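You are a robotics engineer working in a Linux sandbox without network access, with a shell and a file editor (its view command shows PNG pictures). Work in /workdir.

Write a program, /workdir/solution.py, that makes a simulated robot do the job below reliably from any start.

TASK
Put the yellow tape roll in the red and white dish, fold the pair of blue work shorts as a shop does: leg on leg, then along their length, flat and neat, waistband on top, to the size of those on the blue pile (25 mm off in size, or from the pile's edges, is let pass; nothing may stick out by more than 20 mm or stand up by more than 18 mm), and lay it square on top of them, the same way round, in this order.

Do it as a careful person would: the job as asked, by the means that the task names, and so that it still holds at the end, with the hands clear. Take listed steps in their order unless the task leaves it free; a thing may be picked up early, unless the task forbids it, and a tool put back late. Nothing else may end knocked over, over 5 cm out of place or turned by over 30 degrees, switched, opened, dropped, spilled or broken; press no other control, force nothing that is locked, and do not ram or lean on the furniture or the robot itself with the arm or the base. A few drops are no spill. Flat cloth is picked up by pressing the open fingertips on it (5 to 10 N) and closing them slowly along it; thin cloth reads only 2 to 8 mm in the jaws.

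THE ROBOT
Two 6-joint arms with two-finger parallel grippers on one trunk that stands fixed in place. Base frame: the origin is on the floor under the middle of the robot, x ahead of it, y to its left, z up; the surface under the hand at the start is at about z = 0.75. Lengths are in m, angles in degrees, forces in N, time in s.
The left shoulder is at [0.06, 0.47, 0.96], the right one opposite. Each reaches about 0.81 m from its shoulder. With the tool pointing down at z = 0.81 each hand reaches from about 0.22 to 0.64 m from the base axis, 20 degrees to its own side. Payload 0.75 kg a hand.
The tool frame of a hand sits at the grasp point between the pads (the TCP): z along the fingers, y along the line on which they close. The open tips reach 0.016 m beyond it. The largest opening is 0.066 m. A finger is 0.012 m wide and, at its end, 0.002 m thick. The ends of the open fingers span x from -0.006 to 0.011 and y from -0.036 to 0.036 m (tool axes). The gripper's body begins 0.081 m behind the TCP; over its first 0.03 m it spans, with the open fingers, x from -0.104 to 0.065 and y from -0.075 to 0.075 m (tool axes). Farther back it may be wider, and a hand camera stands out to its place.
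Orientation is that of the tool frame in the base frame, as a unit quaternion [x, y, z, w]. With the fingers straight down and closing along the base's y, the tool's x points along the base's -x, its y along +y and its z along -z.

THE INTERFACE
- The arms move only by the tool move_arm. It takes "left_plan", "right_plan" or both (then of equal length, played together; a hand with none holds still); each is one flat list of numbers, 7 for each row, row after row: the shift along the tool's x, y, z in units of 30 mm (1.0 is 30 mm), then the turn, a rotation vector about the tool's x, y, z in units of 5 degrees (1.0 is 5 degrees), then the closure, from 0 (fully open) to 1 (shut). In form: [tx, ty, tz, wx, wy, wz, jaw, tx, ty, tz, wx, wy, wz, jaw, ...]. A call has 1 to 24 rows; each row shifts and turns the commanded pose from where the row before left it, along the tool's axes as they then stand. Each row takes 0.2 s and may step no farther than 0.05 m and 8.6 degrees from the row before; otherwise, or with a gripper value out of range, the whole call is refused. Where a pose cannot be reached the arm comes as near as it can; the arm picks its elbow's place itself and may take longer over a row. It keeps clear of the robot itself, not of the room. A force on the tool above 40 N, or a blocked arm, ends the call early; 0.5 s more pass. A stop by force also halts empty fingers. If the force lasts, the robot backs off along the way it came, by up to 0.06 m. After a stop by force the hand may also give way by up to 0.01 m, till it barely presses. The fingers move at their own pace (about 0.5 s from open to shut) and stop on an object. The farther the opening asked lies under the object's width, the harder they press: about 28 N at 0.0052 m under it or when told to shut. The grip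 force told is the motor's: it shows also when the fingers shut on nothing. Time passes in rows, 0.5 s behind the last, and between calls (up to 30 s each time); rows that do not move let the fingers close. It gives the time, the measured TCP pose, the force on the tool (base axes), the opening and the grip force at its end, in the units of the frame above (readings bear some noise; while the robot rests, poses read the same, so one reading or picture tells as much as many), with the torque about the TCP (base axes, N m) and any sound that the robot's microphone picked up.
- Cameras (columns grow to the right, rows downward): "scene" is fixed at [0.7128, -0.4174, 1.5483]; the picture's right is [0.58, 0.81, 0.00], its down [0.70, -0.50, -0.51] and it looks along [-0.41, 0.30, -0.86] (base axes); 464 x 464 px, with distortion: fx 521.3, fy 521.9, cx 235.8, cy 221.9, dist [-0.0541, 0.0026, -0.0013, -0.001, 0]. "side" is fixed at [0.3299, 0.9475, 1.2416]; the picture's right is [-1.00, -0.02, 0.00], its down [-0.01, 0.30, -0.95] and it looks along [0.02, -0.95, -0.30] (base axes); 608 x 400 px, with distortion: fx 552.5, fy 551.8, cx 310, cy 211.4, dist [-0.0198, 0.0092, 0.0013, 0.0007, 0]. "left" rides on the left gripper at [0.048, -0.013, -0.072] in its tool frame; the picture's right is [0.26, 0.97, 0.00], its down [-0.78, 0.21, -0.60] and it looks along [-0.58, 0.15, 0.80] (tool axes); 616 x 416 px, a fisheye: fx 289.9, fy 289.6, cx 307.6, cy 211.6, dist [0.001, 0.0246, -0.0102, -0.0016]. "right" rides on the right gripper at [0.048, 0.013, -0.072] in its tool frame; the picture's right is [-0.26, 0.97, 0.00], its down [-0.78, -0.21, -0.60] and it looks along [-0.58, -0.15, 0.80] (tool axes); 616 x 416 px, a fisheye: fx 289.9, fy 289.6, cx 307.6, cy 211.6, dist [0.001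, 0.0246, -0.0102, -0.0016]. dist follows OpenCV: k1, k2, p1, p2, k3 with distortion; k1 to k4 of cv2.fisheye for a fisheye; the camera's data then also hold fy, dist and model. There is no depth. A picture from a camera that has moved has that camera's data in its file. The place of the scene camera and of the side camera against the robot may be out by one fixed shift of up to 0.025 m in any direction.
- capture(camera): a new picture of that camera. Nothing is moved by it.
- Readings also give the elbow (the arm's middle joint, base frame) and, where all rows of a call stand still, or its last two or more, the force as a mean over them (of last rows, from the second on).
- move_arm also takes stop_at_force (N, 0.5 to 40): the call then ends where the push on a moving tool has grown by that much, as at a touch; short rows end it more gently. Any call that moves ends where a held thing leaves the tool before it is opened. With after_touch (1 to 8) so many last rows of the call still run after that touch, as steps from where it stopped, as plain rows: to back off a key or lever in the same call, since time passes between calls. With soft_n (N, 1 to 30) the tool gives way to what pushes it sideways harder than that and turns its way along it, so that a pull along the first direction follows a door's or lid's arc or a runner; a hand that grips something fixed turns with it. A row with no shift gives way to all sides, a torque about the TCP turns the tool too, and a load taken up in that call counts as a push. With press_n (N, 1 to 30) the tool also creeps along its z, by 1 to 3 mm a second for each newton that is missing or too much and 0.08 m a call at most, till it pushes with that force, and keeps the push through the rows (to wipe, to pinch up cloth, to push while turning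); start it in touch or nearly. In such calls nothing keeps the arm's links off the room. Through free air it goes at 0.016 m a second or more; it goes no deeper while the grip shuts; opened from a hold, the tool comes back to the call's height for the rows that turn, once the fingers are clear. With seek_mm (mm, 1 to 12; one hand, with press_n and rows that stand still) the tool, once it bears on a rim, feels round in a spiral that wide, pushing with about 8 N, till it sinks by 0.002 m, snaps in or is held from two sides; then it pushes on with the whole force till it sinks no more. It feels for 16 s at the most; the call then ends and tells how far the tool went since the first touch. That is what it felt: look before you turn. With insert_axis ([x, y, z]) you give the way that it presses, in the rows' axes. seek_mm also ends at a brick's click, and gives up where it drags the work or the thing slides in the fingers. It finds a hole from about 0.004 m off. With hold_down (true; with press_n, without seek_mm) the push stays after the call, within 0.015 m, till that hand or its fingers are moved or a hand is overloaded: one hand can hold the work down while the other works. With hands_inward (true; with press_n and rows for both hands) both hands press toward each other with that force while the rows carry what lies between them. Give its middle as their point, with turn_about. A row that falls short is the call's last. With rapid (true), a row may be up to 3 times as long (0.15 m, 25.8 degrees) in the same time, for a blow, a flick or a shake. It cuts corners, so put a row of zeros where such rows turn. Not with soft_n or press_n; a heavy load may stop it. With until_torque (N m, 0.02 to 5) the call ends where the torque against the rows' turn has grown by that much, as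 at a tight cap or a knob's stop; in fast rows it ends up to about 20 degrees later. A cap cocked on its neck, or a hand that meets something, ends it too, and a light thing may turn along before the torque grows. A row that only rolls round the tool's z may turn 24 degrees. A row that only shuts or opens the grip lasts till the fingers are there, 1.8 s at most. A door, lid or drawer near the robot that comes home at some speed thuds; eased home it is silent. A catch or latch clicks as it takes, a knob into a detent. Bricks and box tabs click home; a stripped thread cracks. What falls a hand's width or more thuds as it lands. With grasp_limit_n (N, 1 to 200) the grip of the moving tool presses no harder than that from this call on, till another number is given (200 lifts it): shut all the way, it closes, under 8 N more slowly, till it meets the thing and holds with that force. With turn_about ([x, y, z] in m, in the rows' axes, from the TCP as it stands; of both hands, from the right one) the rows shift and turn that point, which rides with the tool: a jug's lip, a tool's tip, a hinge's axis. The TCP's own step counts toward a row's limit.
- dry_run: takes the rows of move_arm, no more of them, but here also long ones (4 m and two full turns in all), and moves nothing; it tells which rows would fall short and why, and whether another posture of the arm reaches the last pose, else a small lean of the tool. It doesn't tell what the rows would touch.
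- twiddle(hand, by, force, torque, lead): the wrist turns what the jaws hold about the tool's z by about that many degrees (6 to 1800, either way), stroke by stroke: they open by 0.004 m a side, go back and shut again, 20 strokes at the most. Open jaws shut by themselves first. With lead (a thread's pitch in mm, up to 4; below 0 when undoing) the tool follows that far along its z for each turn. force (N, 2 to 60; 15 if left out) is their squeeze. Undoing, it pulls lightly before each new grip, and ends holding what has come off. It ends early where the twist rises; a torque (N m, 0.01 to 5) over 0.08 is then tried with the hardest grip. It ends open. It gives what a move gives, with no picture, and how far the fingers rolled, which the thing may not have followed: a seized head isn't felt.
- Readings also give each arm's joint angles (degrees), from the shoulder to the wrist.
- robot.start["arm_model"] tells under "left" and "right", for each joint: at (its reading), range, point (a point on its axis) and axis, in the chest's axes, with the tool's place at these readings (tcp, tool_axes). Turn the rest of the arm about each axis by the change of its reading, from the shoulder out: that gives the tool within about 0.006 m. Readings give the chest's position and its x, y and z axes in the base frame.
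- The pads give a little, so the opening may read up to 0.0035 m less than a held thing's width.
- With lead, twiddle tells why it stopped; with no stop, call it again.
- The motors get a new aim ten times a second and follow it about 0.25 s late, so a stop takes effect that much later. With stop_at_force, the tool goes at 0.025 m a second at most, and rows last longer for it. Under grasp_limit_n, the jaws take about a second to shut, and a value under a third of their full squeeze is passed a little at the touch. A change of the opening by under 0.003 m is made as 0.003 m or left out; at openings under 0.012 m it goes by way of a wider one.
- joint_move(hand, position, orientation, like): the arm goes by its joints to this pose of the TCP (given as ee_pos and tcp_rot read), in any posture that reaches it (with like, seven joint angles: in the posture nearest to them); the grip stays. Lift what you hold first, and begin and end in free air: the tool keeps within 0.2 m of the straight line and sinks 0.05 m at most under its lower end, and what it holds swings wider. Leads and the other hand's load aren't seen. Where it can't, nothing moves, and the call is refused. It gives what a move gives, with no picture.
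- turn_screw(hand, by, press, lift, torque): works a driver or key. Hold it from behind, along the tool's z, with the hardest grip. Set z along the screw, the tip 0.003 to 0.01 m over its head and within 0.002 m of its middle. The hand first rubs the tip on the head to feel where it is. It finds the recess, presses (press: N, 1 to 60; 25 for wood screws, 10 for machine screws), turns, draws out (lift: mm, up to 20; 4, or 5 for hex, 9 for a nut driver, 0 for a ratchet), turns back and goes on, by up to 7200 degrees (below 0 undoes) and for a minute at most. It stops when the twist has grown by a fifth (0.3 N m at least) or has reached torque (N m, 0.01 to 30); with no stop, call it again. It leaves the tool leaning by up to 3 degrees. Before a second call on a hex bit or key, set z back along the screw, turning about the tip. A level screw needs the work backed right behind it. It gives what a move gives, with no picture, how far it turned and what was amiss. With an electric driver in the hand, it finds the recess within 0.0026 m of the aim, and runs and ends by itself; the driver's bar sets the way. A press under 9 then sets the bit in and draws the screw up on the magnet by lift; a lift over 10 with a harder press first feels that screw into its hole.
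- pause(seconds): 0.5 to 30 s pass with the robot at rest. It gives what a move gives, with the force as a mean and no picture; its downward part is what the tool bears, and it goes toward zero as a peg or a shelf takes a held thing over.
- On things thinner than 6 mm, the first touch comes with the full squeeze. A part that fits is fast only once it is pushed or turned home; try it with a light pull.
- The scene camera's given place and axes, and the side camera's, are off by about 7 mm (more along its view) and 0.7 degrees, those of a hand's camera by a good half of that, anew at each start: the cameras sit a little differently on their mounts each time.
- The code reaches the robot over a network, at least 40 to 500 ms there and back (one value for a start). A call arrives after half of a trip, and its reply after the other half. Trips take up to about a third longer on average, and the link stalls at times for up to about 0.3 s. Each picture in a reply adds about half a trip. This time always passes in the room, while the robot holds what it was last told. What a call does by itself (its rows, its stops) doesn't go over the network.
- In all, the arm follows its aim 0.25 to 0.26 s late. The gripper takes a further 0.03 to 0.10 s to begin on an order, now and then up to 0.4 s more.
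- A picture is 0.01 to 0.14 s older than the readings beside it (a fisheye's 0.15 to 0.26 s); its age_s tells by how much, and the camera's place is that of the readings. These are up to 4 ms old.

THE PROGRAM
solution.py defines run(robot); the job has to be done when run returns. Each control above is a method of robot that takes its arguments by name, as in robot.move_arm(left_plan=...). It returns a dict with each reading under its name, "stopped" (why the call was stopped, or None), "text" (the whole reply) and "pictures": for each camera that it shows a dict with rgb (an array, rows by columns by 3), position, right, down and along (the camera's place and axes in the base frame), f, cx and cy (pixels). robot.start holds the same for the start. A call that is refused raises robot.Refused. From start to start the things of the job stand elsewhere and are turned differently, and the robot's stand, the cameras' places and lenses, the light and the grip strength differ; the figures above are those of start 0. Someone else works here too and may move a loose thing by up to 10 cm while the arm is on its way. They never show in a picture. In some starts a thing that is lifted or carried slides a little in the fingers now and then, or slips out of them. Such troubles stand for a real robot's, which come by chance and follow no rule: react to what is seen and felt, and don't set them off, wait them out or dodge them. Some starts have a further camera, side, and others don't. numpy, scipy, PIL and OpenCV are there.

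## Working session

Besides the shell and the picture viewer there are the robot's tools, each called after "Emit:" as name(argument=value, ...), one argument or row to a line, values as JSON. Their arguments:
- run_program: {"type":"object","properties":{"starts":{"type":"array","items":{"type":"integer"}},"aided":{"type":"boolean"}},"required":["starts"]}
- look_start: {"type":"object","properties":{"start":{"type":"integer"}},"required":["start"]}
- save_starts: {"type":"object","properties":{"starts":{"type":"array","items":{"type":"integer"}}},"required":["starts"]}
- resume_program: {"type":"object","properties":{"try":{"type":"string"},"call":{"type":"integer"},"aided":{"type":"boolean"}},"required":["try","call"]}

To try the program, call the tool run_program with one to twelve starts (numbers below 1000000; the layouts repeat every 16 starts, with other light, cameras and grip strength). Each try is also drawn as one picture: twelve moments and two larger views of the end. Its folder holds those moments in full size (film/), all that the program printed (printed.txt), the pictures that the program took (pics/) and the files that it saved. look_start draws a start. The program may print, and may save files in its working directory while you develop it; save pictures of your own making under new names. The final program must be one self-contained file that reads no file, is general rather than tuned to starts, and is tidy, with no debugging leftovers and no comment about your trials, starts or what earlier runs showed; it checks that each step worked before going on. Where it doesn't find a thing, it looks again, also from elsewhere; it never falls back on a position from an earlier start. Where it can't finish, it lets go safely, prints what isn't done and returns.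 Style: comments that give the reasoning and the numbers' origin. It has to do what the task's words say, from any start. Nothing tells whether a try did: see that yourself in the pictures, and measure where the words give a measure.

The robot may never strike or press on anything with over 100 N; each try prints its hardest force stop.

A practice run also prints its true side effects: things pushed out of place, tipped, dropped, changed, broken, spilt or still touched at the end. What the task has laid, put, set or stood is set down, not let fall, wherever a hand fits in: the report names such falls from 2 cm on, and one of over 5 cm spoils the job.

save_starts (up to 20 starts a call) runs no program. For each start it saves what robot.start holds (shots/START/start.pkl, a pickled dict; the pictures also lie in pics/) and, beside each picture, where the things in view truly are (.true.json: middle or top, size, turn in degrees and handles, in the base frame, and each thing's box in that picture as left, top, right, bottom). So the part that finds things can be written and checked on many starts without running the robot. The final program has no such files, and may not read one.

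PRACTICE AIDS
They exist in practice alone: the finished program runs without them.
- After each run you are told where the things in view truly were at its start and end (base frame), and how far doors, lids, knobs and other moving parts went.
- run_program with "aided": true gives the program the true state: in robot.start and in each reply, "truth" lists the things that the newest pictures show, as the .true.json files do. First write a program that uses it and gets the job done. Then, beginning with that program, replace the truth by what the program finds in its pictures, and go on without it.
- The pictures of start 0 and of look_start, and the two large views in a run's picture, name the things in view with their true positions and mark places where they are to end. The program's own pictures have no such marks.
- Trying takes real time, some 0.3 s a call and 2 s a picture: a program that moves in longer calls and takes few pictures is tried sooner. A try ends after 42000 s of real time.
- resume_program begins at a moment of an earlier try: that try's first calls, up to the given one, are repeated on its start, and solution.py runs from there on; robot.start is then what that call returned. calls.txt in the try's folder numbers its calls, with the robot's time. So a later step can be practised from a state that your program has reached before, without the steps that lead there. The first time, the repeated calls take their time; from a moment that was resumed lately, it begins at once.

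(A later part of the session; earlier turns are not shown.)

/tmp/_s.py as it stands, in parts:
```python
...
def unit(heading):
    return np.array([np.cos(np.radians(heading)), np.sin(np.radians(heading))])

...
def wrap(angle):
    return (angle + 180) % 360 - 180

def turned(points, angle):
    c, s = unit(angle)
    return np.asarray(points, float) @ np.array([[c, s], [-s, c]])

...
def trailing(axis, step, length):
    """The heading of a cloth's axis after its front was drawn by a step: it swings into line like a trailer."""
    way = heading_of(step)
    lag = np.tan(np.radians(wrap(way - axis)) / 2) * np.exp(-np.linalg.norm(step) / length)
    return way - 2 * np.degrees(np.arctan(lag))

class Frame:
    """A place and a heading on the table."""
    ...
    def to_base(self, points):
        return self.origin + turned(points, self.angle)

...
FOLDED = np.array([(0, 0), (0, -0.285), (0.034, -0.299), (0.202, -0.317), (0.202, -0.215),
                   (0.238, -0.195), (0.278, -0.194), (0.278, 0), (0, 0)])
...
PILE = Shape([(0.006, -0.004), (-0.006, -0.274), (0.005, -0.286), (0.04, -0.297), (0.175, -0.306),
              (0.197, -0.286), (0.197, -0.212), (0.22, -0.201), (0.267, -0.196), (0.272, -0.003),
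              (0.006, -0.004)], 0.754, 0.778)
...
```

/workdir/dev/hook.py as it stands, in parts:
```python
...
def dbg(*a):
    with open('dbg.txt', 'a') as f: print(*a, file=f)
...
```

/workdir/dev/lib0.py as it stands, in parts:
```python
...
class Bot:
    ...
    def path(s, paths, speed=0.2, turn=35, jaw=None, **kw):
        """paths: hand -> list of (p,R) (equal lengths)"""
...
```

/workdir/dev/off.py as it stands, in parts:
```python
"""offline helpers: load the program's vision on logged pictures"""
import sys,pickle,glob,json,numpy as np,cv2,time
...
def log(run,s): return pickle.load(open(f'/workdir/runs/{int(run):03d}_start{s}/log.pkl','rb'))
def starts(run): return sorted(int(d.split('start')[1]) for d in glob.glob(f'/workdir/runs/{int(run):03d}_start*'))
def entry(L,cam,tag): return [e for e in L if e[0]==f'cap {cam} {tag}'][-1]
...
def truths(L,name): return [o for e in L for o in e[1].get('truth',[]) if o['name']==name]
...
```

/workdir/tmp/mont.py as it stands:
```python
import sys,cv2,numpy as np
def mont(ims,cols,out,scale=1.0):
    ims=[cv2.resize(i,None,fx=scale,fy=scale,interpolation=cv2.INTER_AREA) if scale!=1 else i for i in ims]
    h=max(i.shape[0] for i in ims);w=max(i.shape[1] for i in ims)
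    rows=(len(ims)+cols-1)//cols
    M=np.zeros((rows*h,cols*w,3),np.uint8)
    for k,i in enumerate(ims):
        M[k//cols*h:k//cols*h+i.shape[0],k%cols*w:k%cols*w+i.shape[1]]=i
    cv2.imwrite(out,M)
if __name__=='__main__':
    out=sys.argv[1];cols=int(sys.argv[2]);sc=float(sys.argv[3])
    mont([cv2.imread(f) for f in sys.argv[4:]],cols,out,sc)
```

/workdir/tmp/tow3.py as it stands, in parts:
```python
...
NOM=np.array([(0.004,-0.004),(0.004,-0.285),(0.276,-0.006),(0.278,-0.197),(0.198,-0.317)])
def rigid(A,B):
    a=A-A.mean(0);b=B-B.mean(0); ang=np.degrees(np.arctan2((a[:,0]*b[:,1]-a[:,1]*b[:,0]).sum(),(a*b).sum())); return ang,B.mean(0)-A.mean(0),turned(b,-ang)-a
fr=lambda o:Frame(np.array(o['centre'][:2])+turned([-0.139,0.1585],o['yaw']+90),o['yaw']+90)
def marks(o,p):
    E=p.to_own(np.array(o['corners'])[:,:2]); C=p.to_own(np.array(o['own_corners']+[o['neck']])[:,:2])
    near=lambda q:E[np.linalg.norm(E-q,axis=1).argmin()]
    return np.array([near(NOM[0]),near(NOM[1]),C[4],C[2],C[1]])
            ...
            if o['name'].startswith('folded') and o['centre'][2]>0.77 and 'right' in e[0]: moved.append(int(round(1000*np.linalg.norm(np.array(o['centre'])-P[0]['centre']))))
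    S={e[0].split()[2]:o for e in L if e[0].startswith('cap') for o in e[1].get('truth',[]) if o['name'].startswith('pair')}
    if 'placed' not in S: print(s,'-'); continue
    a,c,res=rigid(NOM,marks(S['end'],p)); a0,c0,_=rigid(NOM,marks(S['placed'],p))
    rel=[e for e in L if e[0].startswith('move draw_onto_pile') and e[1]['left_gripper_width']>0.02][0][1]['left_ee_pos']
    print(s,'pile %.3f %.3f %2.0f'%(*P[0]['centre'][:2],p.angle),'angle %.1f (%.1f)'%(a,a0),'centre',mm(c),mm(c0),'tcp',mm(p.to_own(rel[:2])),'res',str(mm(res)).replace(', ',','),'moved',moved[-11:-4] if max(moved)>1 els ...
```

```bash
cd /workdir && python tmp/fin.py 18; python tmp/tow3.py 18; python tmp/layers.py 18
```

```text
== 32  0 0.875 pile moved [0, 0] -1.0 fit err [2, 5] -0.4 
   ext [[279, -29, 7], [20, 3, 14], [-27, -278, -4], [162, -335, -6]] hemL,R [112, -319, -21] [162, -335, -6] waistR,L [263, -226, 4] [255, -220, 21] neck [279, -29, 7]
    releas 18/37, find_s 17/37, placed 23/37, pat1 23/28, pat2 24/26, pat3 24/26, pat4 23/26, pat5 24/26, pat6 24/26, pat7 23/24, pat8 21/24
== 33  1 0.9 pile moved [1, 0] 0.0 fit err [8, -1] -0.1 
   ext [[282, -34, 17], [6, -14, 11], [-20, -284, -4], [174, -326, 6]] hemL,R [138, -320, -20] [174, -326, 6] waistR,L [266, -220, 5] [251, -224, 15] neck [282, -34, 17]
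    releas 15/45, find_s 13/44, placed 14/40, pat1 14/29, pat2 14/28, pat3 14/27, pat4 14/27, pat5 14/27, pat6 15/26, pat7 15/24, pat8 15/24
== 34  2 0.875 pile moved [0, 0] 0.0 fit err [9, -3] 0.5 
   ext [[285, -34, 7], [17, -4, 8], [-23, -282, 1], [180, -327, 5]] hemL,R [128, -322, -16] [180, -327, 5] waistR,L [273, -232, 3] [258, -221, 20] neck [285, -34, 7]
    releas 21/38, find_s 15/26, placed 22/34, pat1 22/27, pat2 22/27, pat3 22/27, pat4 22/27, pat5 22/26, pat6 22/27, pat7 21/26, pat8 20/26
== 35  3 0.9 pile moved [0, 1] 0.0 fit err [10, -1] -2.6 
   ext [[284, -25, 11], [18, -10, 17], [-39, -293, 5], [133, -341, -24]] hemL,R [84, -338, -27] [133, -341, -24] waistR,L [277, -202, -4] [271, -217, 16] neck [284, -25, 11]
    releas 18/40, find_s 14/38, placed 19/37, pat1 19/30, pat2 20/26, pat3 20/27, pat4 20/26, pat5 20/26, pat6 21/26, pat7 21/26, pat8 16/26
== 36  4 0.875 pile moved [1, 0] 0.0 fit err [3, 0] 0.0 
   ext [[281, -32, 13], [20, -9, 14], [-28, -294, 9], [129, -342, -30]] hemL,R [101, -327, -31] [129, -342, -30] waistR,L [268, -234, 7] [262, -216, 22] neck [282, -37, 4]
    releas 21/39, find_s 20/41, placed 24/39, pat1 24/30, pat2 24/28, pat3 24/27, pat4 25/26, pat5 25/26, pat6 25/26, pat7 25/26, pat8 22/26
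== 37  5 0.9 pile moved [1, 0] 0.0 fit err [-4, 4] 0.0 
   ext [[141, -342, -30], [276, -29, 6], [17, -9, 8], [-41, -285, 2]] hemL,R [101, -341, -27] [141, -342, -30] waistR,L [269, -226, 6] [255, -218, 22] neck [276, -29, 6]
    releas 21/44, find_s 20/43, placed 24/32, pat1 24/27, pat2 25/26, pat3 25/26, pat4 25/26, pat5 25/26, pat6 26/26, pat7 25/25, pat8 22/25
== 38  6 0.875 pile moved [0, 0] 0.0 fit err [-4, -2] 0.2 
   ext [[264, -31, 8], [-1, -14, 24], [-40, -294, -17], [136, -335, -8]] hemL,R [111, -337, -31] [136, -335, -8] waistR,L [251, -215, 6] [243, -229, 16] neck [263, -36, 16]
    releas 18/39, find_s 17/27, placed 15/33, pat1 15/30, pat2 15/25, pat3 16/25, pat4 16/26, pat5 16/25, pat6 18/27, pat7 18/25, pat8 16/25
== 39  7 0.9 pile moved [-20, 19] 2.0 fit err [-3, 0] 0.8 
   ext [[289, -55, 9], [28, -19, 17], [-27, -306, -5], [163, -344, -10]] hemL,R [128, -353, -31] [163, -344, -10] waistR,L [265, -236, 4] [252, -253, 11] neck [287, -64, 13]
    releas 18/35, find_s 18/23, placed 12/36, pat1 12/30, pat2 12/25, pat3 12/25, pat4 12/25, pat5 12/25, pat6 12/25, pat7 11/24, pat8 11/24
== 40  8 0.875 pile moved [1, 0] 0.0 fit err [12, -1] -0.9 
   ext [[287, -41, 7], [7, -10, 12], [-29, -278, 2], [170, -329, 1]] hemL,R [129, -325, -21] [170, -329, 1] waistR,L [267, -237, 6] [257, -225, 19] neck [287, -41, 7]
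    releas 21/51, find_s 20/50, placed 19/32, pat1 19/27, pat2 19/26, pat3 19/26, pat4 19/26, pat5 19/26, pat6 20/27, pat7 20/24, pat8 19/24
== 41  9 0.9 pile moved [0, 0] 0.0 fit err [3, -2] -0.1 
   ext [[284, -32, 13], [-2, -12, 1], [-38, -275, 1], [131, -336, -19]] hemL,R [107, -318, -20] [131, -336, -19] waistR,L [269, -223, 7] [258, -221, 21] neck [284, -32, 13]
    releas 19/46, find_s 18/44, placed 20/37, pat1 20/30, pat2 21/26, pat3 21/25, pat4 21/25, pat5 21/24, pat6 21/24, pat7 21/24, pat8 21/24
== 42  10 0.875 pile moved [-3, 4] 1.0 fit err [3, -3] 0.5 
   ext [[280, -33, 12], [10, -12, 5], [-21, -294, 2], [172, -333, 3]] hemL,R [129, -327, -27] [172, -333, 3] waistR,L [272, -218, 6] [253, -229, 12] neck [279, -38, 21]
    releas 17/35, find_s 14/35, placed 11/36, pat1 11/30, pat2 11/30, pat3 11/30, pat4 11/29, pat5 12/28, pat6 13/28, pat7 13/28, pat8 12/28
== 43  11 0.9 pile moved [1, 0] 0.0 fit err [3, 0] -0.1 
   ext [[275, -42, 5], [6, -16, 13], [-30, -286, -9], [170, -338, -14]] hemL,R [119, -321, -30] [170, -338, -14] waistR,L [263, -238, 7] [245, -227, 28] neck [275, -42, 5]
    releas 28/48, find_s 24/48, placed 28/37, pat1 28/30, pat2 28/30, pat3 28/30, pat4 28/29, pat5 28/28, pat6 28/28, pat7 28/28, pat8 28/28
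32 fit err hem [-1,4] waist [1,-1] | relea H[26,53,29] W[-6,8] | neck [-1,-3] | find_ H[16,10,24] W[-6,6] | place H[-53,12,-14] W[-7,9]
33 fit err hem [0,-5] waist [0,-5] | relea H[19,50,29] W[-13,-6] | neck [-1,-11] | find_ H[6,7,22] W[-13,-6] | place H[-36,2,-26] W[-14,-4]
34 fit err hem [2,6] waist [3,4] | relea H[16,79,7] W[-13,15] | neck [-4,-3] | find_ H[10,14,23] W[-11,9] | place H[-53,1,-21] W[-17,11]
35 fit err hem [-4,2] waist [-1,-10] | relea H[29,42,19] W[-12,4] | neck [-3,-6] | find_ H[22,12,15] W[-12,2] | place H[-51,1,-4] W[-5,-14]
36 fit err hem [-9,8] waist [-8,1] | relea H[16,55,25] W[-6,17] | neck [-1,0] | find_ H[10,17,20] W[-5,16] | place H[-31,13,-1] W[-6,19]
37 fit err hem [-2,0] waist [-1,-4] | relea H[36,49,25] W[-3,14] | neck [-3,0] | find_ H[22,2,14] W[-3,13] | place H[-42,-1,3] W[-12,10]
38 fit err hem [4,-6] waist [5,-9] | relea H[21,31,36] W[-4,-5] | neck [-2,-10] | find_ H[10,-1,25] W[-4,-6] | place H[-26,-5,-24] W[-6,-14]
39 fit err hem [2,-2] waist [4,-7] | relea H[30,39,32] W[-8,-3] | neck [-1,-12] | find_ H[15,-8,17] W[-7,-4] | place H[-35,-14,-21] W[-10,-18]
40 fit err hem [-5,3] waist [-5,1] | relea H[35,71,20] W[-13,10] | neck [-6,-3] | find_ H[13,7,29] W[-12,10] | place H[-41,-1,-22] W[-11,11]
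41 fit err hem [-2,4] waist [-1,0] | relea H[22,53,26] W[-10,10] | neck [-2,-2] | find_ H[13,10,18] W[-10,10] | place H[-24,17,-1] W[-10,0]
42 fit err hem [7,0] waist [7,-1] | relea H[28,47,28] W[-7,3] | neck [-3,-7] | find_ H[10,3,23] W[-7,0] | place H[-43,4,-30] W[-18,-11]
43 fit err hem [2,1] waist [2,1] | relea H[26,65,20] W[-16,8] | neck [-5,-6] | find_ H[8,10,27] W[-14,4] | place H[-51,14,-17] W[-18,11]Traceback (most recent call last):
  File "/workdir/tmp/tow3.py", line 21, in <module>
    a,c,res=rigid(NOM,marks(S['end'],p)); a0,c0,_=rigid(NOM,marks(S['placed'],p))
                            ~^^^^^^^
KeyError: 'end'
```

```bash
cd /workdir && N=440 python tmp/rect.py tmp/a.png 4 18 all "left check_pile" 0.795 0.40 0.53 0.25; grep -h -E "SHORT [lr]|STOP" runs/018_start*/dbg.txt | grep -v "^ *fit" | awk '{print $3,$4,$5}' | sort | uniq -c; tail -22 runs/018_start39/dbg.txt | cut -c1-210
```

```text
      1 draw_round:922 move L
      1 draw_round:922 move R
     27 pat:1102 move L
      1 pat:1103 grip L
      2 pinch:670 shut L
      2 pinch:670 shut R
      5 set_tape_down:780 move R
133 cap right pat5 corners [[0.332, 0.371, 0.751], [0.367, 0.382, 0.772], [0.463, 0.495, 0.786], [0.451, 0.478, 0.794]] top 0.807 neck [0.475, 0.667, 0.804] ext [[0.476, 0.673, 0.796], [0.214, 0.7, 0.799], [0.1
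134 t=183.8(4751) pat:1101 move L n=11 p=[0.276 0.676 0.851] d=[-1 -7 -5] F=[-6 -6  1] w=0.0504 g=0  
135 t=185.3(4801) pat:1102 move L n=4 p=[0.281 0.685 0.804] d=[5 3 8] F=[-2 -2 23] w=0.0508 g=2  
136 t=186.6(4849) pat:1103 grip L n=3 p=[0.281 0.685 0.803] d=[5 3 7] F=[-2 -2 27] w=0.0508 g=1  
137 t=187.7(4885) pat:1104 move L n=2 p=[0.277 0.682 0.853] d=[ 1 -1 -3] F=[ 1  0 -7] w=0.0504 g=0  
138 cap right pat6 corners [[0.332, 0.371, 0.751], [0.367, 0.382, 0.772], [0.463, 0.495, 0.786], [0.451, 0.478, 0.794]] top 0.807 neck [0.475, 0.667, 0.804] ext [[0.477, 0.673, 0.796], [0.215, 0.7, 0.799], [0.1
139 t=190.9(4972) pat:1101 move L n=11 p=[0.459 0.675 0.852] d=[-1  0 -2] F=[-11  -4   0] w=0.0400 g=0  
140 t=192.5(5008) pat:1102 move L n=4 p=[0.466 0.676 0.804] d=[ 6  2 10] F=[ 0  0 15] w=0.0400 g=0  
141 t=193.8(5041) pat:1103 grip L n=3 p=[0.466 0.676 0.804] d=[ 6  2 10] F=[ 2  0 19] w=0.0400 g=1  
142 t=194.9(5068) pat:1104 move L n=2 p=[0.46  0.673 0.849] d=[ 0 -1 -5] F=[-2 -1 -5] w=0.0400 g=0  
143 cap right pat7 corners [[0.332, 0.371, 0.751], [0.367, 0.382, 0.772], [0.463, 0.495, 0.786], [0.452, 0.478, 0.793]] top 0.806 neck [0.476, 0.668, 0.795] ext [[0.477, 0.677, 0.791], [0.215, 0.7, 0.799], [0.1
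144 t=198.3(5146) pat:1101 move L n=11 p=[0.464 0.534 0.859] d=[3 2 4] F=[11  2 -2] w=0.0259 g=0  
145 t=200.0(5182) pat:1102 move L n=5 p=[0.462 0.53  0.804] d=[ 1 -1 10] F=[-1  0 18] w=0.0266 g=3  
146 t=201.3(5214) pat:1103 grip L n=3 p=[0.462 0.53  0.804] d=[ 1 -1 10] F=[-2  0 19] w=0.0266 g=2  
147 t=202.4(5240) pat:1104 move L n=2 p=[0.458 0.53  0.853] d=[-3 -2 -1] F=[-2  0 -6] w=0.0259 g=0  
148 cap right pat8 corners [[0.332, 0.371, 0.751], [0.367, 0.382, 0.772], [0.463, 0.495, 0.786], [0.451, 0.478, 0.793]] top 0.806 neck [0.476, 0.668, 0.795] ext [[0.477, 0.677, 0.791], [0.215, 0.7, 0.799], [0.1
149 t=207.8(5350) _side:1237 move L n=22 p=[0.288 0.311 0.816] d=[0 7 1] F=[-4  6  2] w=0.0659 g=0  
150 cap left side corners [[0.332, 0.371, 0.751], [0.367, 0.382, 0.772], [0.463, 0.495, 0.786], [0.451, 0.478, 0.793]] top 0.806 neck [0.476, 0.668, 0.795] ext [[0.477, 0.677, 0.791], [0.215, 0.7, 0.799], [0.17
151 t=209.9(5393) _side:1239 move L n=6 p=[0.287 0.304 0.898] d=[-1  0 -2] F=[ 1 -1 -6] w=0.0659 g=0  
152 t=213.6(5460) check_pile:1109 move L n=15 p=[0.349 0.653 1.097] d=[ 2 -3 -4] F=[-7 -4 -6] w=0.0659 g=0  
153 cap left check_pile:1110 corners [[0.332, 0.371, 0.751], [0.367, 0.382, 0.772], [0.463, 0.495, 0.786], [0.451, 0.478, 0.793]] top 0.806 neck [0.476, 0.668, 0.795] ext [[0.477, 0.677, 0.791], [0.215, 0.7, 0.
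    fit HEAP guess [0.206 0.701] 1.8 -> [0.187 0.712] 1.2 seen 0.50 left w=[-5.5 -3.5 -0.4] dp=[ 2. -1.  1.]
```

View /workdir/tmp/a.png

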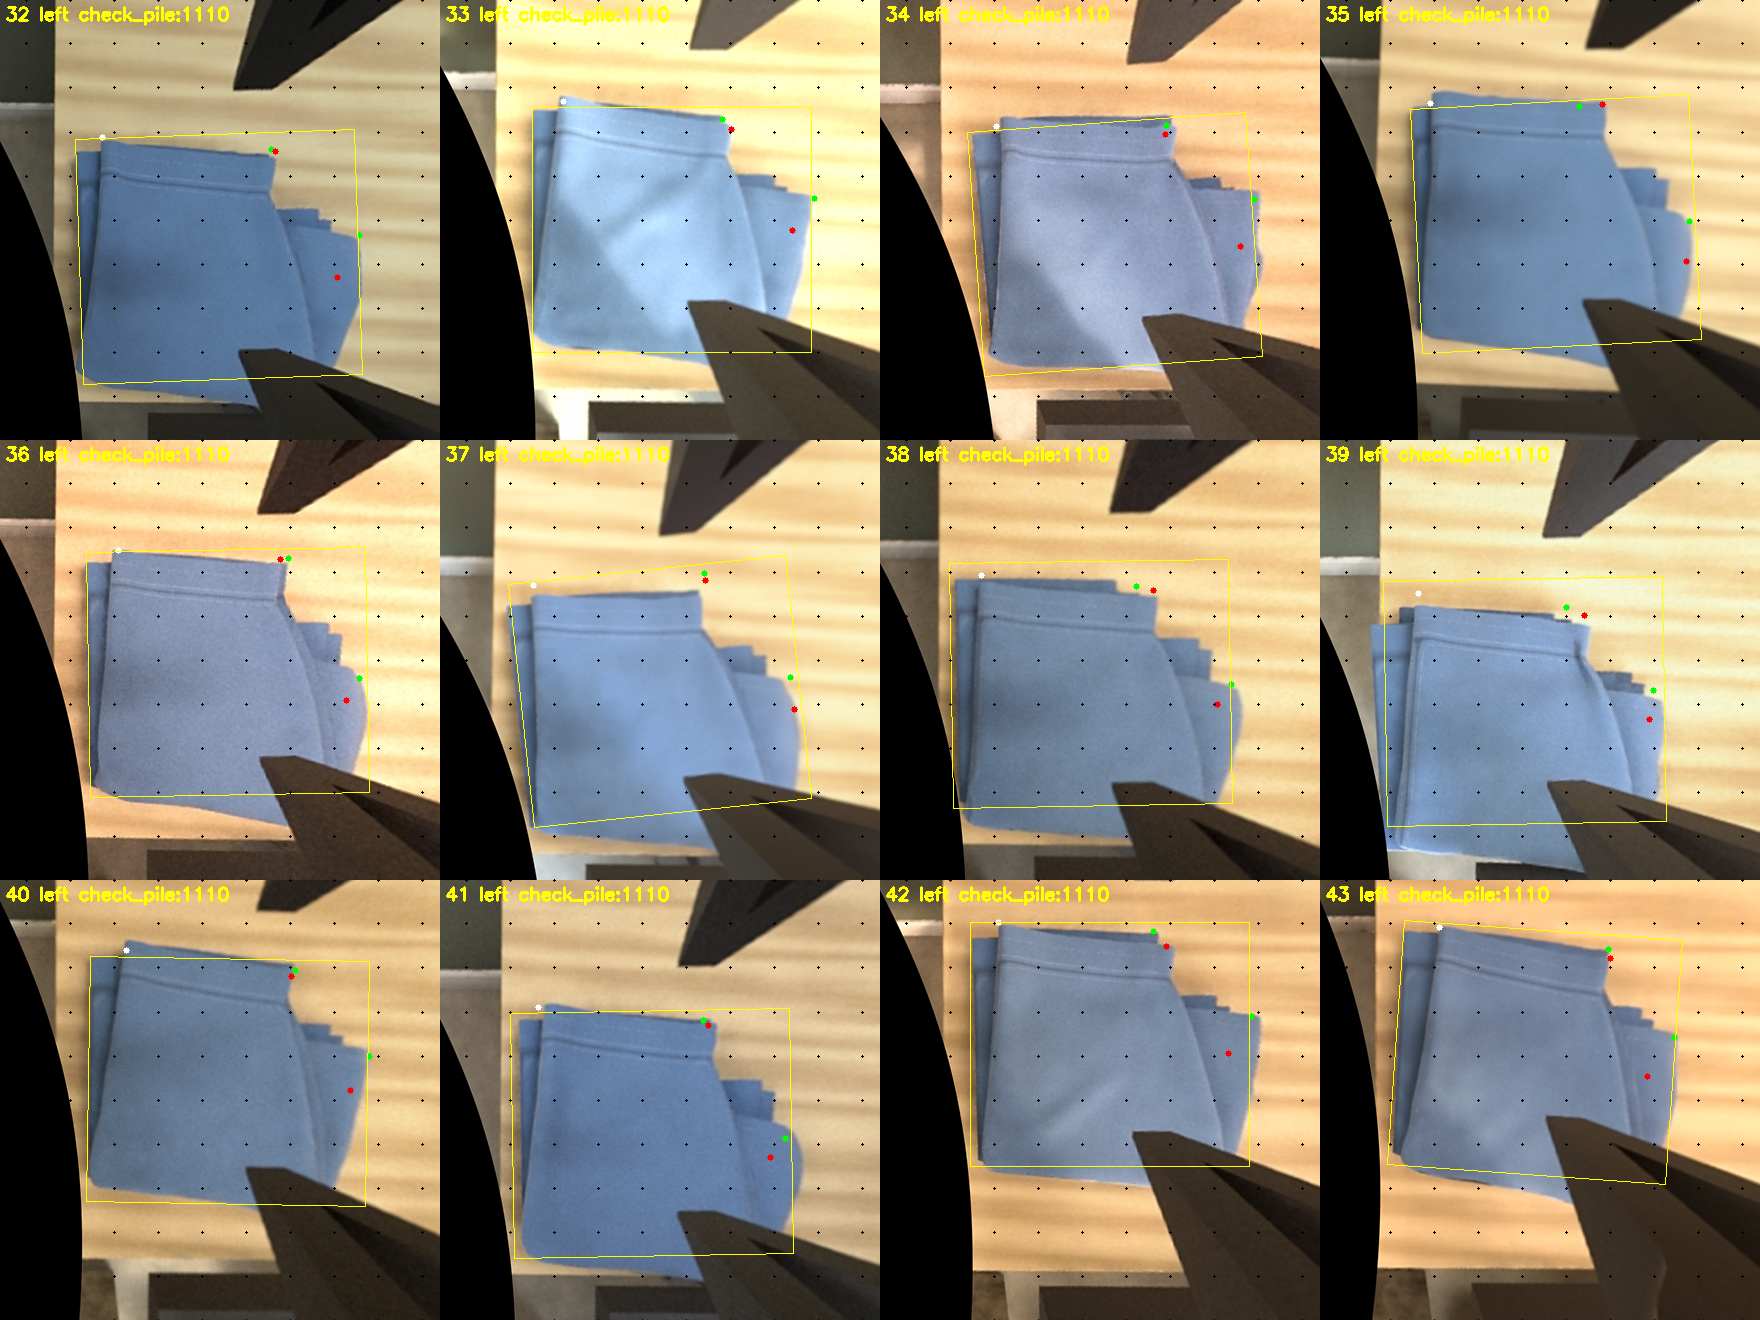

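```bash
cd /workdir && sed -i "s/marks(S\['end'\],p)/marks(list(S.values())[-1],p)/" tmp/tow3.py && sed -i "s/S={e\[0\].split()\[2\]:o/S={e[0].split()[2]:o/" tmp/tow3.py && python tmp/tow3.py 18; python - <<'E'
import sys,re; sys.path.insert(0,'dev'); sys.path.insert(0,'tmp')
from off import *
from mont import mont
ims=[]
for s in starts(18):
    L=log(18,s); e=entry(L,'left','side')[1]
    im=cv2.cvtColor(np.asarray(e['pictures']['left']['rgb']),cv2.COLOR_RGB2BGR)[20:230,110:560].copy()
    cv2.putText(im,str(s),(5,20),0,0.6,(0,255,255),2); ims.append(im)
    out=[]
    for i,e in enumerate(L):
        if e[0].startswith('move pat:1102'):
            g=L[i+1][1]; out.append('%d/%d>%d/%d'%(1000*(e[1]['left_ee_pos'][2]-0.798),e[1]['left_contact_force'][2],1000*(g['left_ee_pos'][2]-0.798),g['left_contact_force'][2])+('!' if e[1]['stopped'] else ''))
    print(s,' '.join(out))
mont(ims,3,'tmp/a.png',1.4)
E
```

```text
32 pile 0.358 0.531  2 angle -8.6 (-8.3) centre [-13, -11] [-13, -13] tcp [24, -40] res [[6,0],[-3,-3],[-4,6],[3,-1],[-2,-2]] moved 
33 pile 0.389 0.516  0 angle -4.8 (-6.4) centre [-9, -14] [-6, -13] tcp [26, -45] res [[-1,-8],[-4,1],[4,-3],[2,1],[-1,9]] moved 
34 pile 0.372 0.513  4 angle -6.4 (-6.3) centre [-6, -14] [-5, -14] tcp [29, -48] res [[0,-1],[-9,-1],[-2,0],[6,-7],[4,9]] moved 
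35 pile 0.395 0.512  3 angle -7.0 (-7.0) centre [-17, -11] [-16, -13] tcp [35, -38] res [[12,-9],[-10,-16],[6,11],[19,25],[-27,-11]] moved 
36 pile 0.386 0.521  1 angle -8.9 (-7.7) centre [-17, -21] [-18, -24] tcp [24, -45] res [[8,-4],[5,-11],[0,12],[14,6],[-26,-3]] moved 
37 pile 0.364 0.530  6 angle -8.0 (-7.7) centre [-19, -17] [-18, -19] tcp [15, -39] res [[10,-6],[-9,-7],[-2,12],[16,7],[-15,-5]] moved 
38 pile 0.373 0.540  1 angle -5.9 (-6.3) centre [-30, -17] [-29, -18] tcp [13, -48] res [[8,-6],[-1,-8],[2,1],[6,12],[-16,1]] moved 
39 pile 0.353 0.547  1 angle -6.2 (-5.9) centre [-27, -12] [-27, -13] tcp [11, -47] res [[9,-1],[-5,-12],[0,-7],[1,10],[-5,9]] moved [0, 0, 28, 28, 28, 28, 28]
40 pile 0.421 0.521 -1 angle -7.2 (-7.6) centre [-10, -17] [-10, -18] tcp [32, -40] res [[-5,-7],[-8,3],[4,0],[7,-7],[2,10]] moved 
41 pile 0.362 0.539  1 angle -8.0 (-9.4) centre [-23, -14] [-19, -13] tcp [21, -49] res [[-5,-14],[-3,1],[10,8],[19,8],[-21,-4]] moved 
42 pile 0.463 0.519  0 angle -3.7 (-4.2) centre [-12, -13] [-10, -13] tcp [21, -47] res [[2,-2],[-6,-4],[1,-4],[6,7],[-4,4]] moved [0, 0, 6, 6, 6, 6, 6]
43 pile 0.454 0.536 -4 angle -6.2 (-6.5) centre [-14, -22] [-12, -22] tcp [24, -45] res [[0,-5],[-6,4],[-2,0],[5,-5],[3,6]] moved 
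32 14/7>13/8 8/36>7/38 9/12>9/11! 7/14>7/12! 5/14>5/12! 5/25>5/26 5/17>5/17 5/12>5/16
33 14/6>13/5 6/38>7/12 6/32>6/33 7/9>8/0! 7/4>8/0! 4/18>3/20 3/15>3/15 5/11>5/13
34 12/6>11/7 7/5>8/0! 7/7>8/1! 7/10>8/1! 6/37>7/12 5/11>5/10 5/11>4/11 5/12>5/14
35 13/4>12/6 5/29>5/29 5/26>4/29 7/11>7/10! 7/12>7/11! 5/21>4/21 3/12>3/12 5/11>5/12
36 14/9>13/10 8/13>8/12! 7/31>7/33 7/11>8/1! 5/10>6/2! 3/13>3/15 5/13>5/16 6/9>5/11
37 12/8>12/8 9/13>9/14! 9/12>9/13! 7/18>7/17! 6/13>6/12! 4/27>4/28 6/14>6/16 6/18>5/16
38 12/6>12/6 7/12>7/10! 8/38>8/40 8/9>9/1! 4/8>5/0! 5/17>4/20 4/11>4/13 5/15>5/16
39 15/6>15/6 7/39>8/10 10/7>12/0! 9/11>10/0! 6/9>7/0! 5/23>5/27 5/15>5/18 6/17>5/19
40 14/5>13/5 6/24>6/27 6/19>5/21 7/33>6/35 7/12>7/10! 4/10>3/12 4/8>3/10 5/9>5/11
41 13/7>13/7 6/35>6/37 7/35>7/37 7/11>7/4! 6/9>6/5! 4/21>4/20 5/14>5/16 6/12>5/15
42 12/7>11/8 7/26>7/27 8/34>7/36 7/24>7/26 6/26>5/27 5/10>4/10 6/10>5/11 7/6>6/7
43 14/5>13/5 6/26>6/25 7/18>7/19 7/28>7/29 5/11>6/4! 2/7>0/4 6/10>5/12 5/9>5/10
```

View /workdir/tmp/a.png

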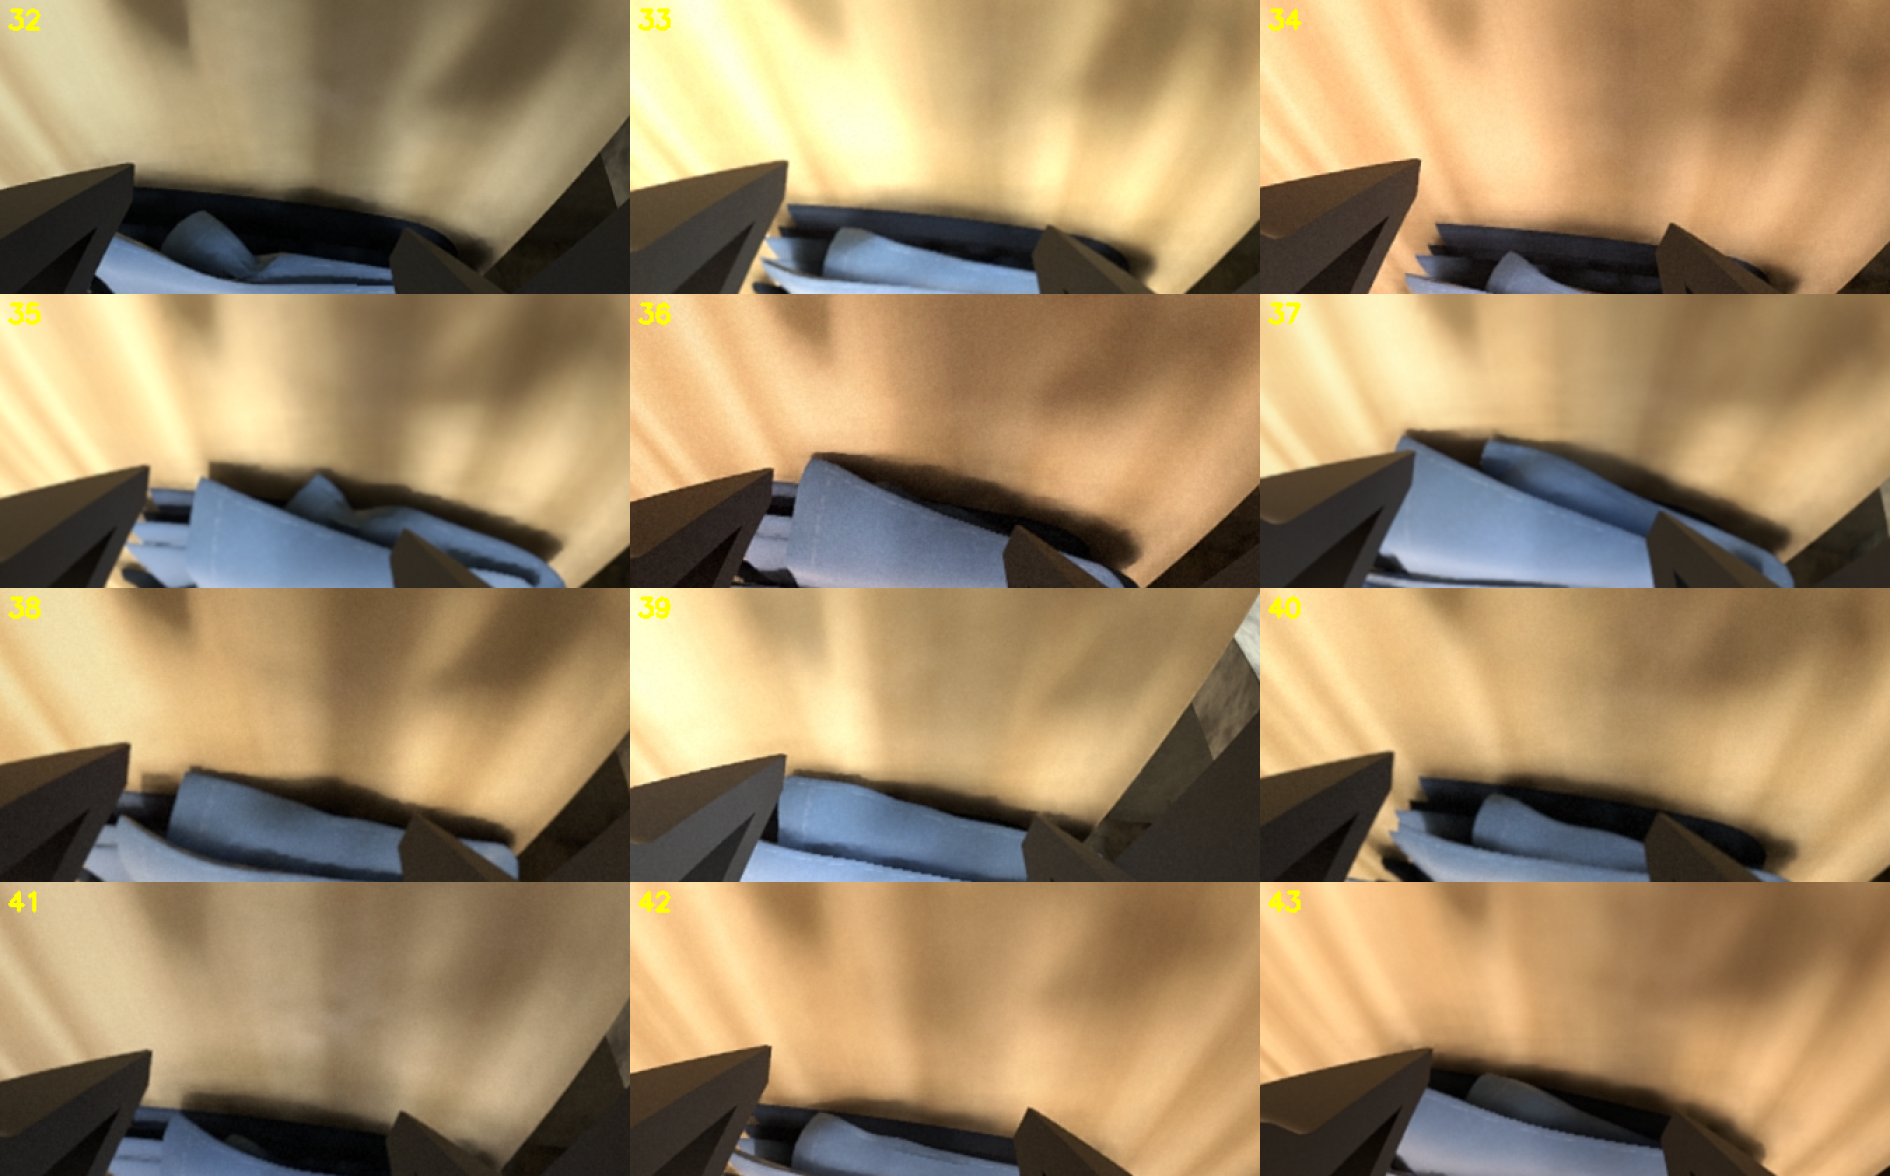

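```bash
cd /workdir && python - <<'E'
import sys,re; sys.path.insert(0,'dev'); sys.path.insert(0,'tmp')
from off import *
from mont import mont
ims=[]
for s in starts(18):
    L=log(18,s); e=entry(L,'left','side')[1]
    im=cv2.cvtColor(np.asarray(e['pictures']['left']['rgb']),cv2.COLOR_RGB2BGR)[::-1,::-1][90:290,60:540].copy()
    im=(255*(im/255.)**0.7).astype(np.uint8)
    cv2.putText(im,str(s),(5,20),0,0.6,(0,255,255),2); ims.append(im)
mont(ims,3,'tmp/a.png',1.35)
E
```

```text
(no output)
```

View /workdir/tmp/a.png

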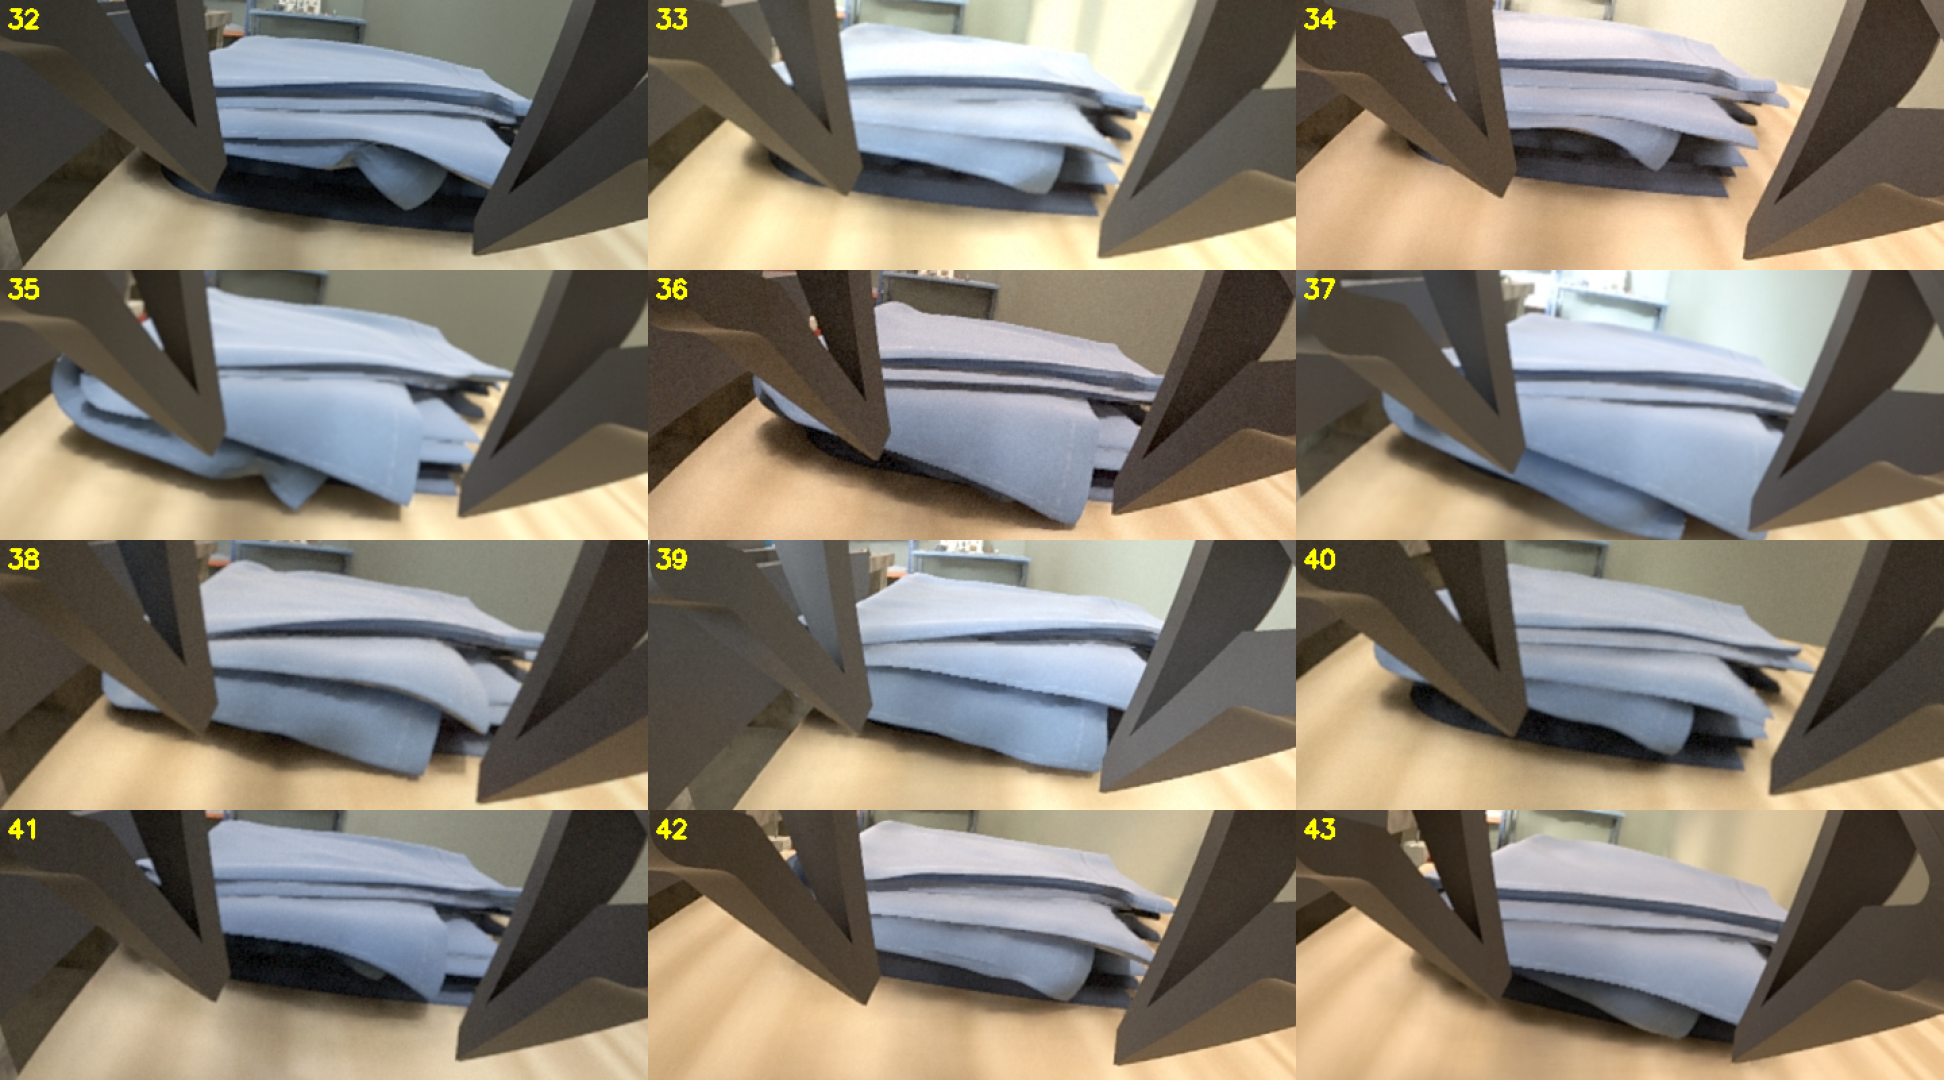

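```bash
cd /workdir && cat > tmp/tow4.py <<'E'
import sys,re; sys.path.insert(0,'dev'); sys.path.insert(0,'tmp')
from off import *
from tow3 import NOM,rigid,fr,marks,mm
def towed(angle,places,AX,LEN):
    a=[angle]
    for st in np.diff(places,axis=0): a.append(trailing(a[-1]+AX,st,LEN)-AX)
    return np.array(a)
def plan(grip,angle,pile,TP,AX,LEN=0.19,RUN=0.34):
    end=pile.to_base(TP)
    bends=[end-RUN*unit(pile.angle+AX+lag) for lag in np.arange(0,35,0.25)]
    bend=min(bends,key=lambda b:abs(wrap(towed(angle,[grip,b,end],AX,LEN)[-1]-pile.angle)))
    return np.vstack([np.linspace(grip,bend,30)[:-1],np.linspace(bend,end,70)])
D=[]
for run,TP,AX in ((17,(0.03,-0.046),124),(18,(0.02,-0.045),120.5)):
    for s in starts(run):
        if s==24: continue
        L=log(run,s); P=[o for o in truths(L,'folded pair of blue work shorts') if o['centre'][2]>0.77]; p=fr(P[0])
        txt=open(f'runs/{run:03d}_start{s}/dbg.txt').read()
        m=re.findall(r"fit PILE guess .*? -> \[ *([\d.]+) +([\d.]+) *\] (-?[\d.]+) seen [\d.]+ left",txt)
        f=Frame(list(map(float,m[-1][:2])),float(m[-1][2]))
        S=[o for e in L if e[0].startswith('cap') for o in e[1].get('truth',[]) if o['name'].startswith('pair')]
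        a,c,res=rigid(NOM,marks(S[-1],p))
        grip=[e for e in L if e[0].startswith('move fold_along') and 'left_ee_pos' in e[1]][-1][1]['left_ee_pos'][:2]
        pl=plan(np.array(grip),-48,f,TP,AX)
        D.append(dict(s=s,pl=pl,p=p,f=f,a=a+p.angle,c=c,res=res,moved=np.linalg.norm(np.array(P[-1]['centre'][:2])-P[0]['centre'][:2]),TP=TP,M=marks(S[-1],p)))
if __name__=='__main__':
  for LEN in (0.15,0.17,0.19,0.21,0.23,0.26):
    r=least_squares(lambda x:[towed(-48,d['pl'],x[0],LEN)[-1]-d['a'] for d in D],[127.]); print(LEN,r.x,'%.2f'%r.fun.std())
  for d in D:
    an=towed(-48,d['pl'],127.4,0.19); out=[]
    for cor in ((0.267,-0.196),(0.197,-0.286),(0.175,-0.306)):
        q=np.array([turned(d['p'].to_base(cor)-g,-a)+(0.02,-0.045) for g,a in zip(d['pl'],an)])
        ins=[cv2.pointPolygonTest(FOLDED.astype(np.float32),tuple(x),False)>0 for x in q]
        i=np.argmax(ins); out.append('%s@%d'%(mm(q[i]),an[i]-d['p'].angle))
    print(d['s'],'moved %2d'%(1000*d['moved']),*out)
E
python tmp/tow4.py
```

```text
Traceback (most recent call last):
  File "/workdir/tmp/tow4.py", line 3, in <module>
    from tow3 import NOM,rigid,fr,marks,mm
  File "/workdir/tmp/tow3.py", line 3, in <module>
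    run=int(sys.argv[1]); mm=lambda a:np.round(np.array(a)*1000).astype(int).tolist()
            ~~~~~~~~^^^
IndexError: list index out of range
```

```bash
cd /workdir && python tmp/tow4.py 18
```

```text
0.15 [133.4] 1.42
0.17 [130.7] 1.49
0.19 [127.9] 1.75
0.21 [125.1] 2.07
0.23 [122.4] 2.39
0.26 [118.2] 2.81
20 moved  0 [5, -12]@-50 [3, -138]@-64 [1, -150]@-63
21 moved  0 [2, -14]@-52 [3, -132]@-64 [1, -143]@-63
22 moved  0 [68, -1]@-34 [2, -115]@-55 [1, -148]@-57
23 moved  1 [86, -2]@-28 [3, -100]@-46 [3, -130]@-46
25 moved  0 [68, -1]@-32 [2, -108]@-49 [0, -139]@-50
26 moved  0 [4, -46]@-64 [0, -85]@-71 [1, -86]@-68
27 moved  1 [0, -26]@-56 [0, -124]@-68 [3, -137]@-67
28 moved  0 [4, -3]@-47 [2, -123]@-57 [1, -158]@-61
29 moved 18 [2, -10]@-51 [2, -138]@-65 [3, -155]@-64
30 moved  1 [1, -90]@-82 [3, -37]@-76 [2, -20]@-71
31 moved  5 [4, -48]@-65 [2, -88]@-73 [3, -89]@-71
32 moved  0 [122, -2]@-25 [1, -77]@-48 [1, -107]@-48
33 moved  1 [108, -1]@-29 [2, -94]@-54 [3, -125]@-55
34 moved  0 [99, 0]@-31 [1, -105]@-58 [2, -138]@-61
35 moved  1 [108, -1]@-33 [3, -100]@-62 [0, -136]@-67
36 moved  1 [119, -3]@-28 [2, -92]@-55 [3, -123]@-57
37 moved  1 [127, -3]@-27 [0, -89]@-57 [2, -119]@-58
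38 moved  0 [134, 0]@-24 [3, -71]@-47 [3, -100]@-47
39 moved 27 [132, -1]@-22 [2, -68]@-43 [0, -97]@-43
40 moved  1 [95, -1]@-34 [1, -110]@-63 [3, -145]@-67
41 moved  0 [128, -3]@-24 [2, -73]@-46 [1, -103]@-46
42 moved  5 [2, -9]@-60 [0, -94]@-73 [0, -91]@-70
43 moved  1 [109, -1]@-32 [0, -110]@-65 [1, -128]@-66
```

```bash
cd /workdir && python - <<'E'
import sys,re; sys.path.insert(0,'dev'); sys.path.insert(0,'tmp')
from off import *
from mont import mont
ims=[]
for s in (29,28,31):
    L=log(17,s); es=[e for e in L if e[0]=='cap left tow'][1:]
    for e in es:
        im=cv2.cvtColor(np.asarray(e[1]['pictures']['left']['rgb']),cv2.COLOR_RGB2BGR)[::-1,::-1].copy()
        cv2.putText(im,str(s),(5,20),0,0.6,(0,255,255),2); ims.append(im)
mont(ims,4,'tmp/a.png',0.75)
E
```

```text
(no output)
```

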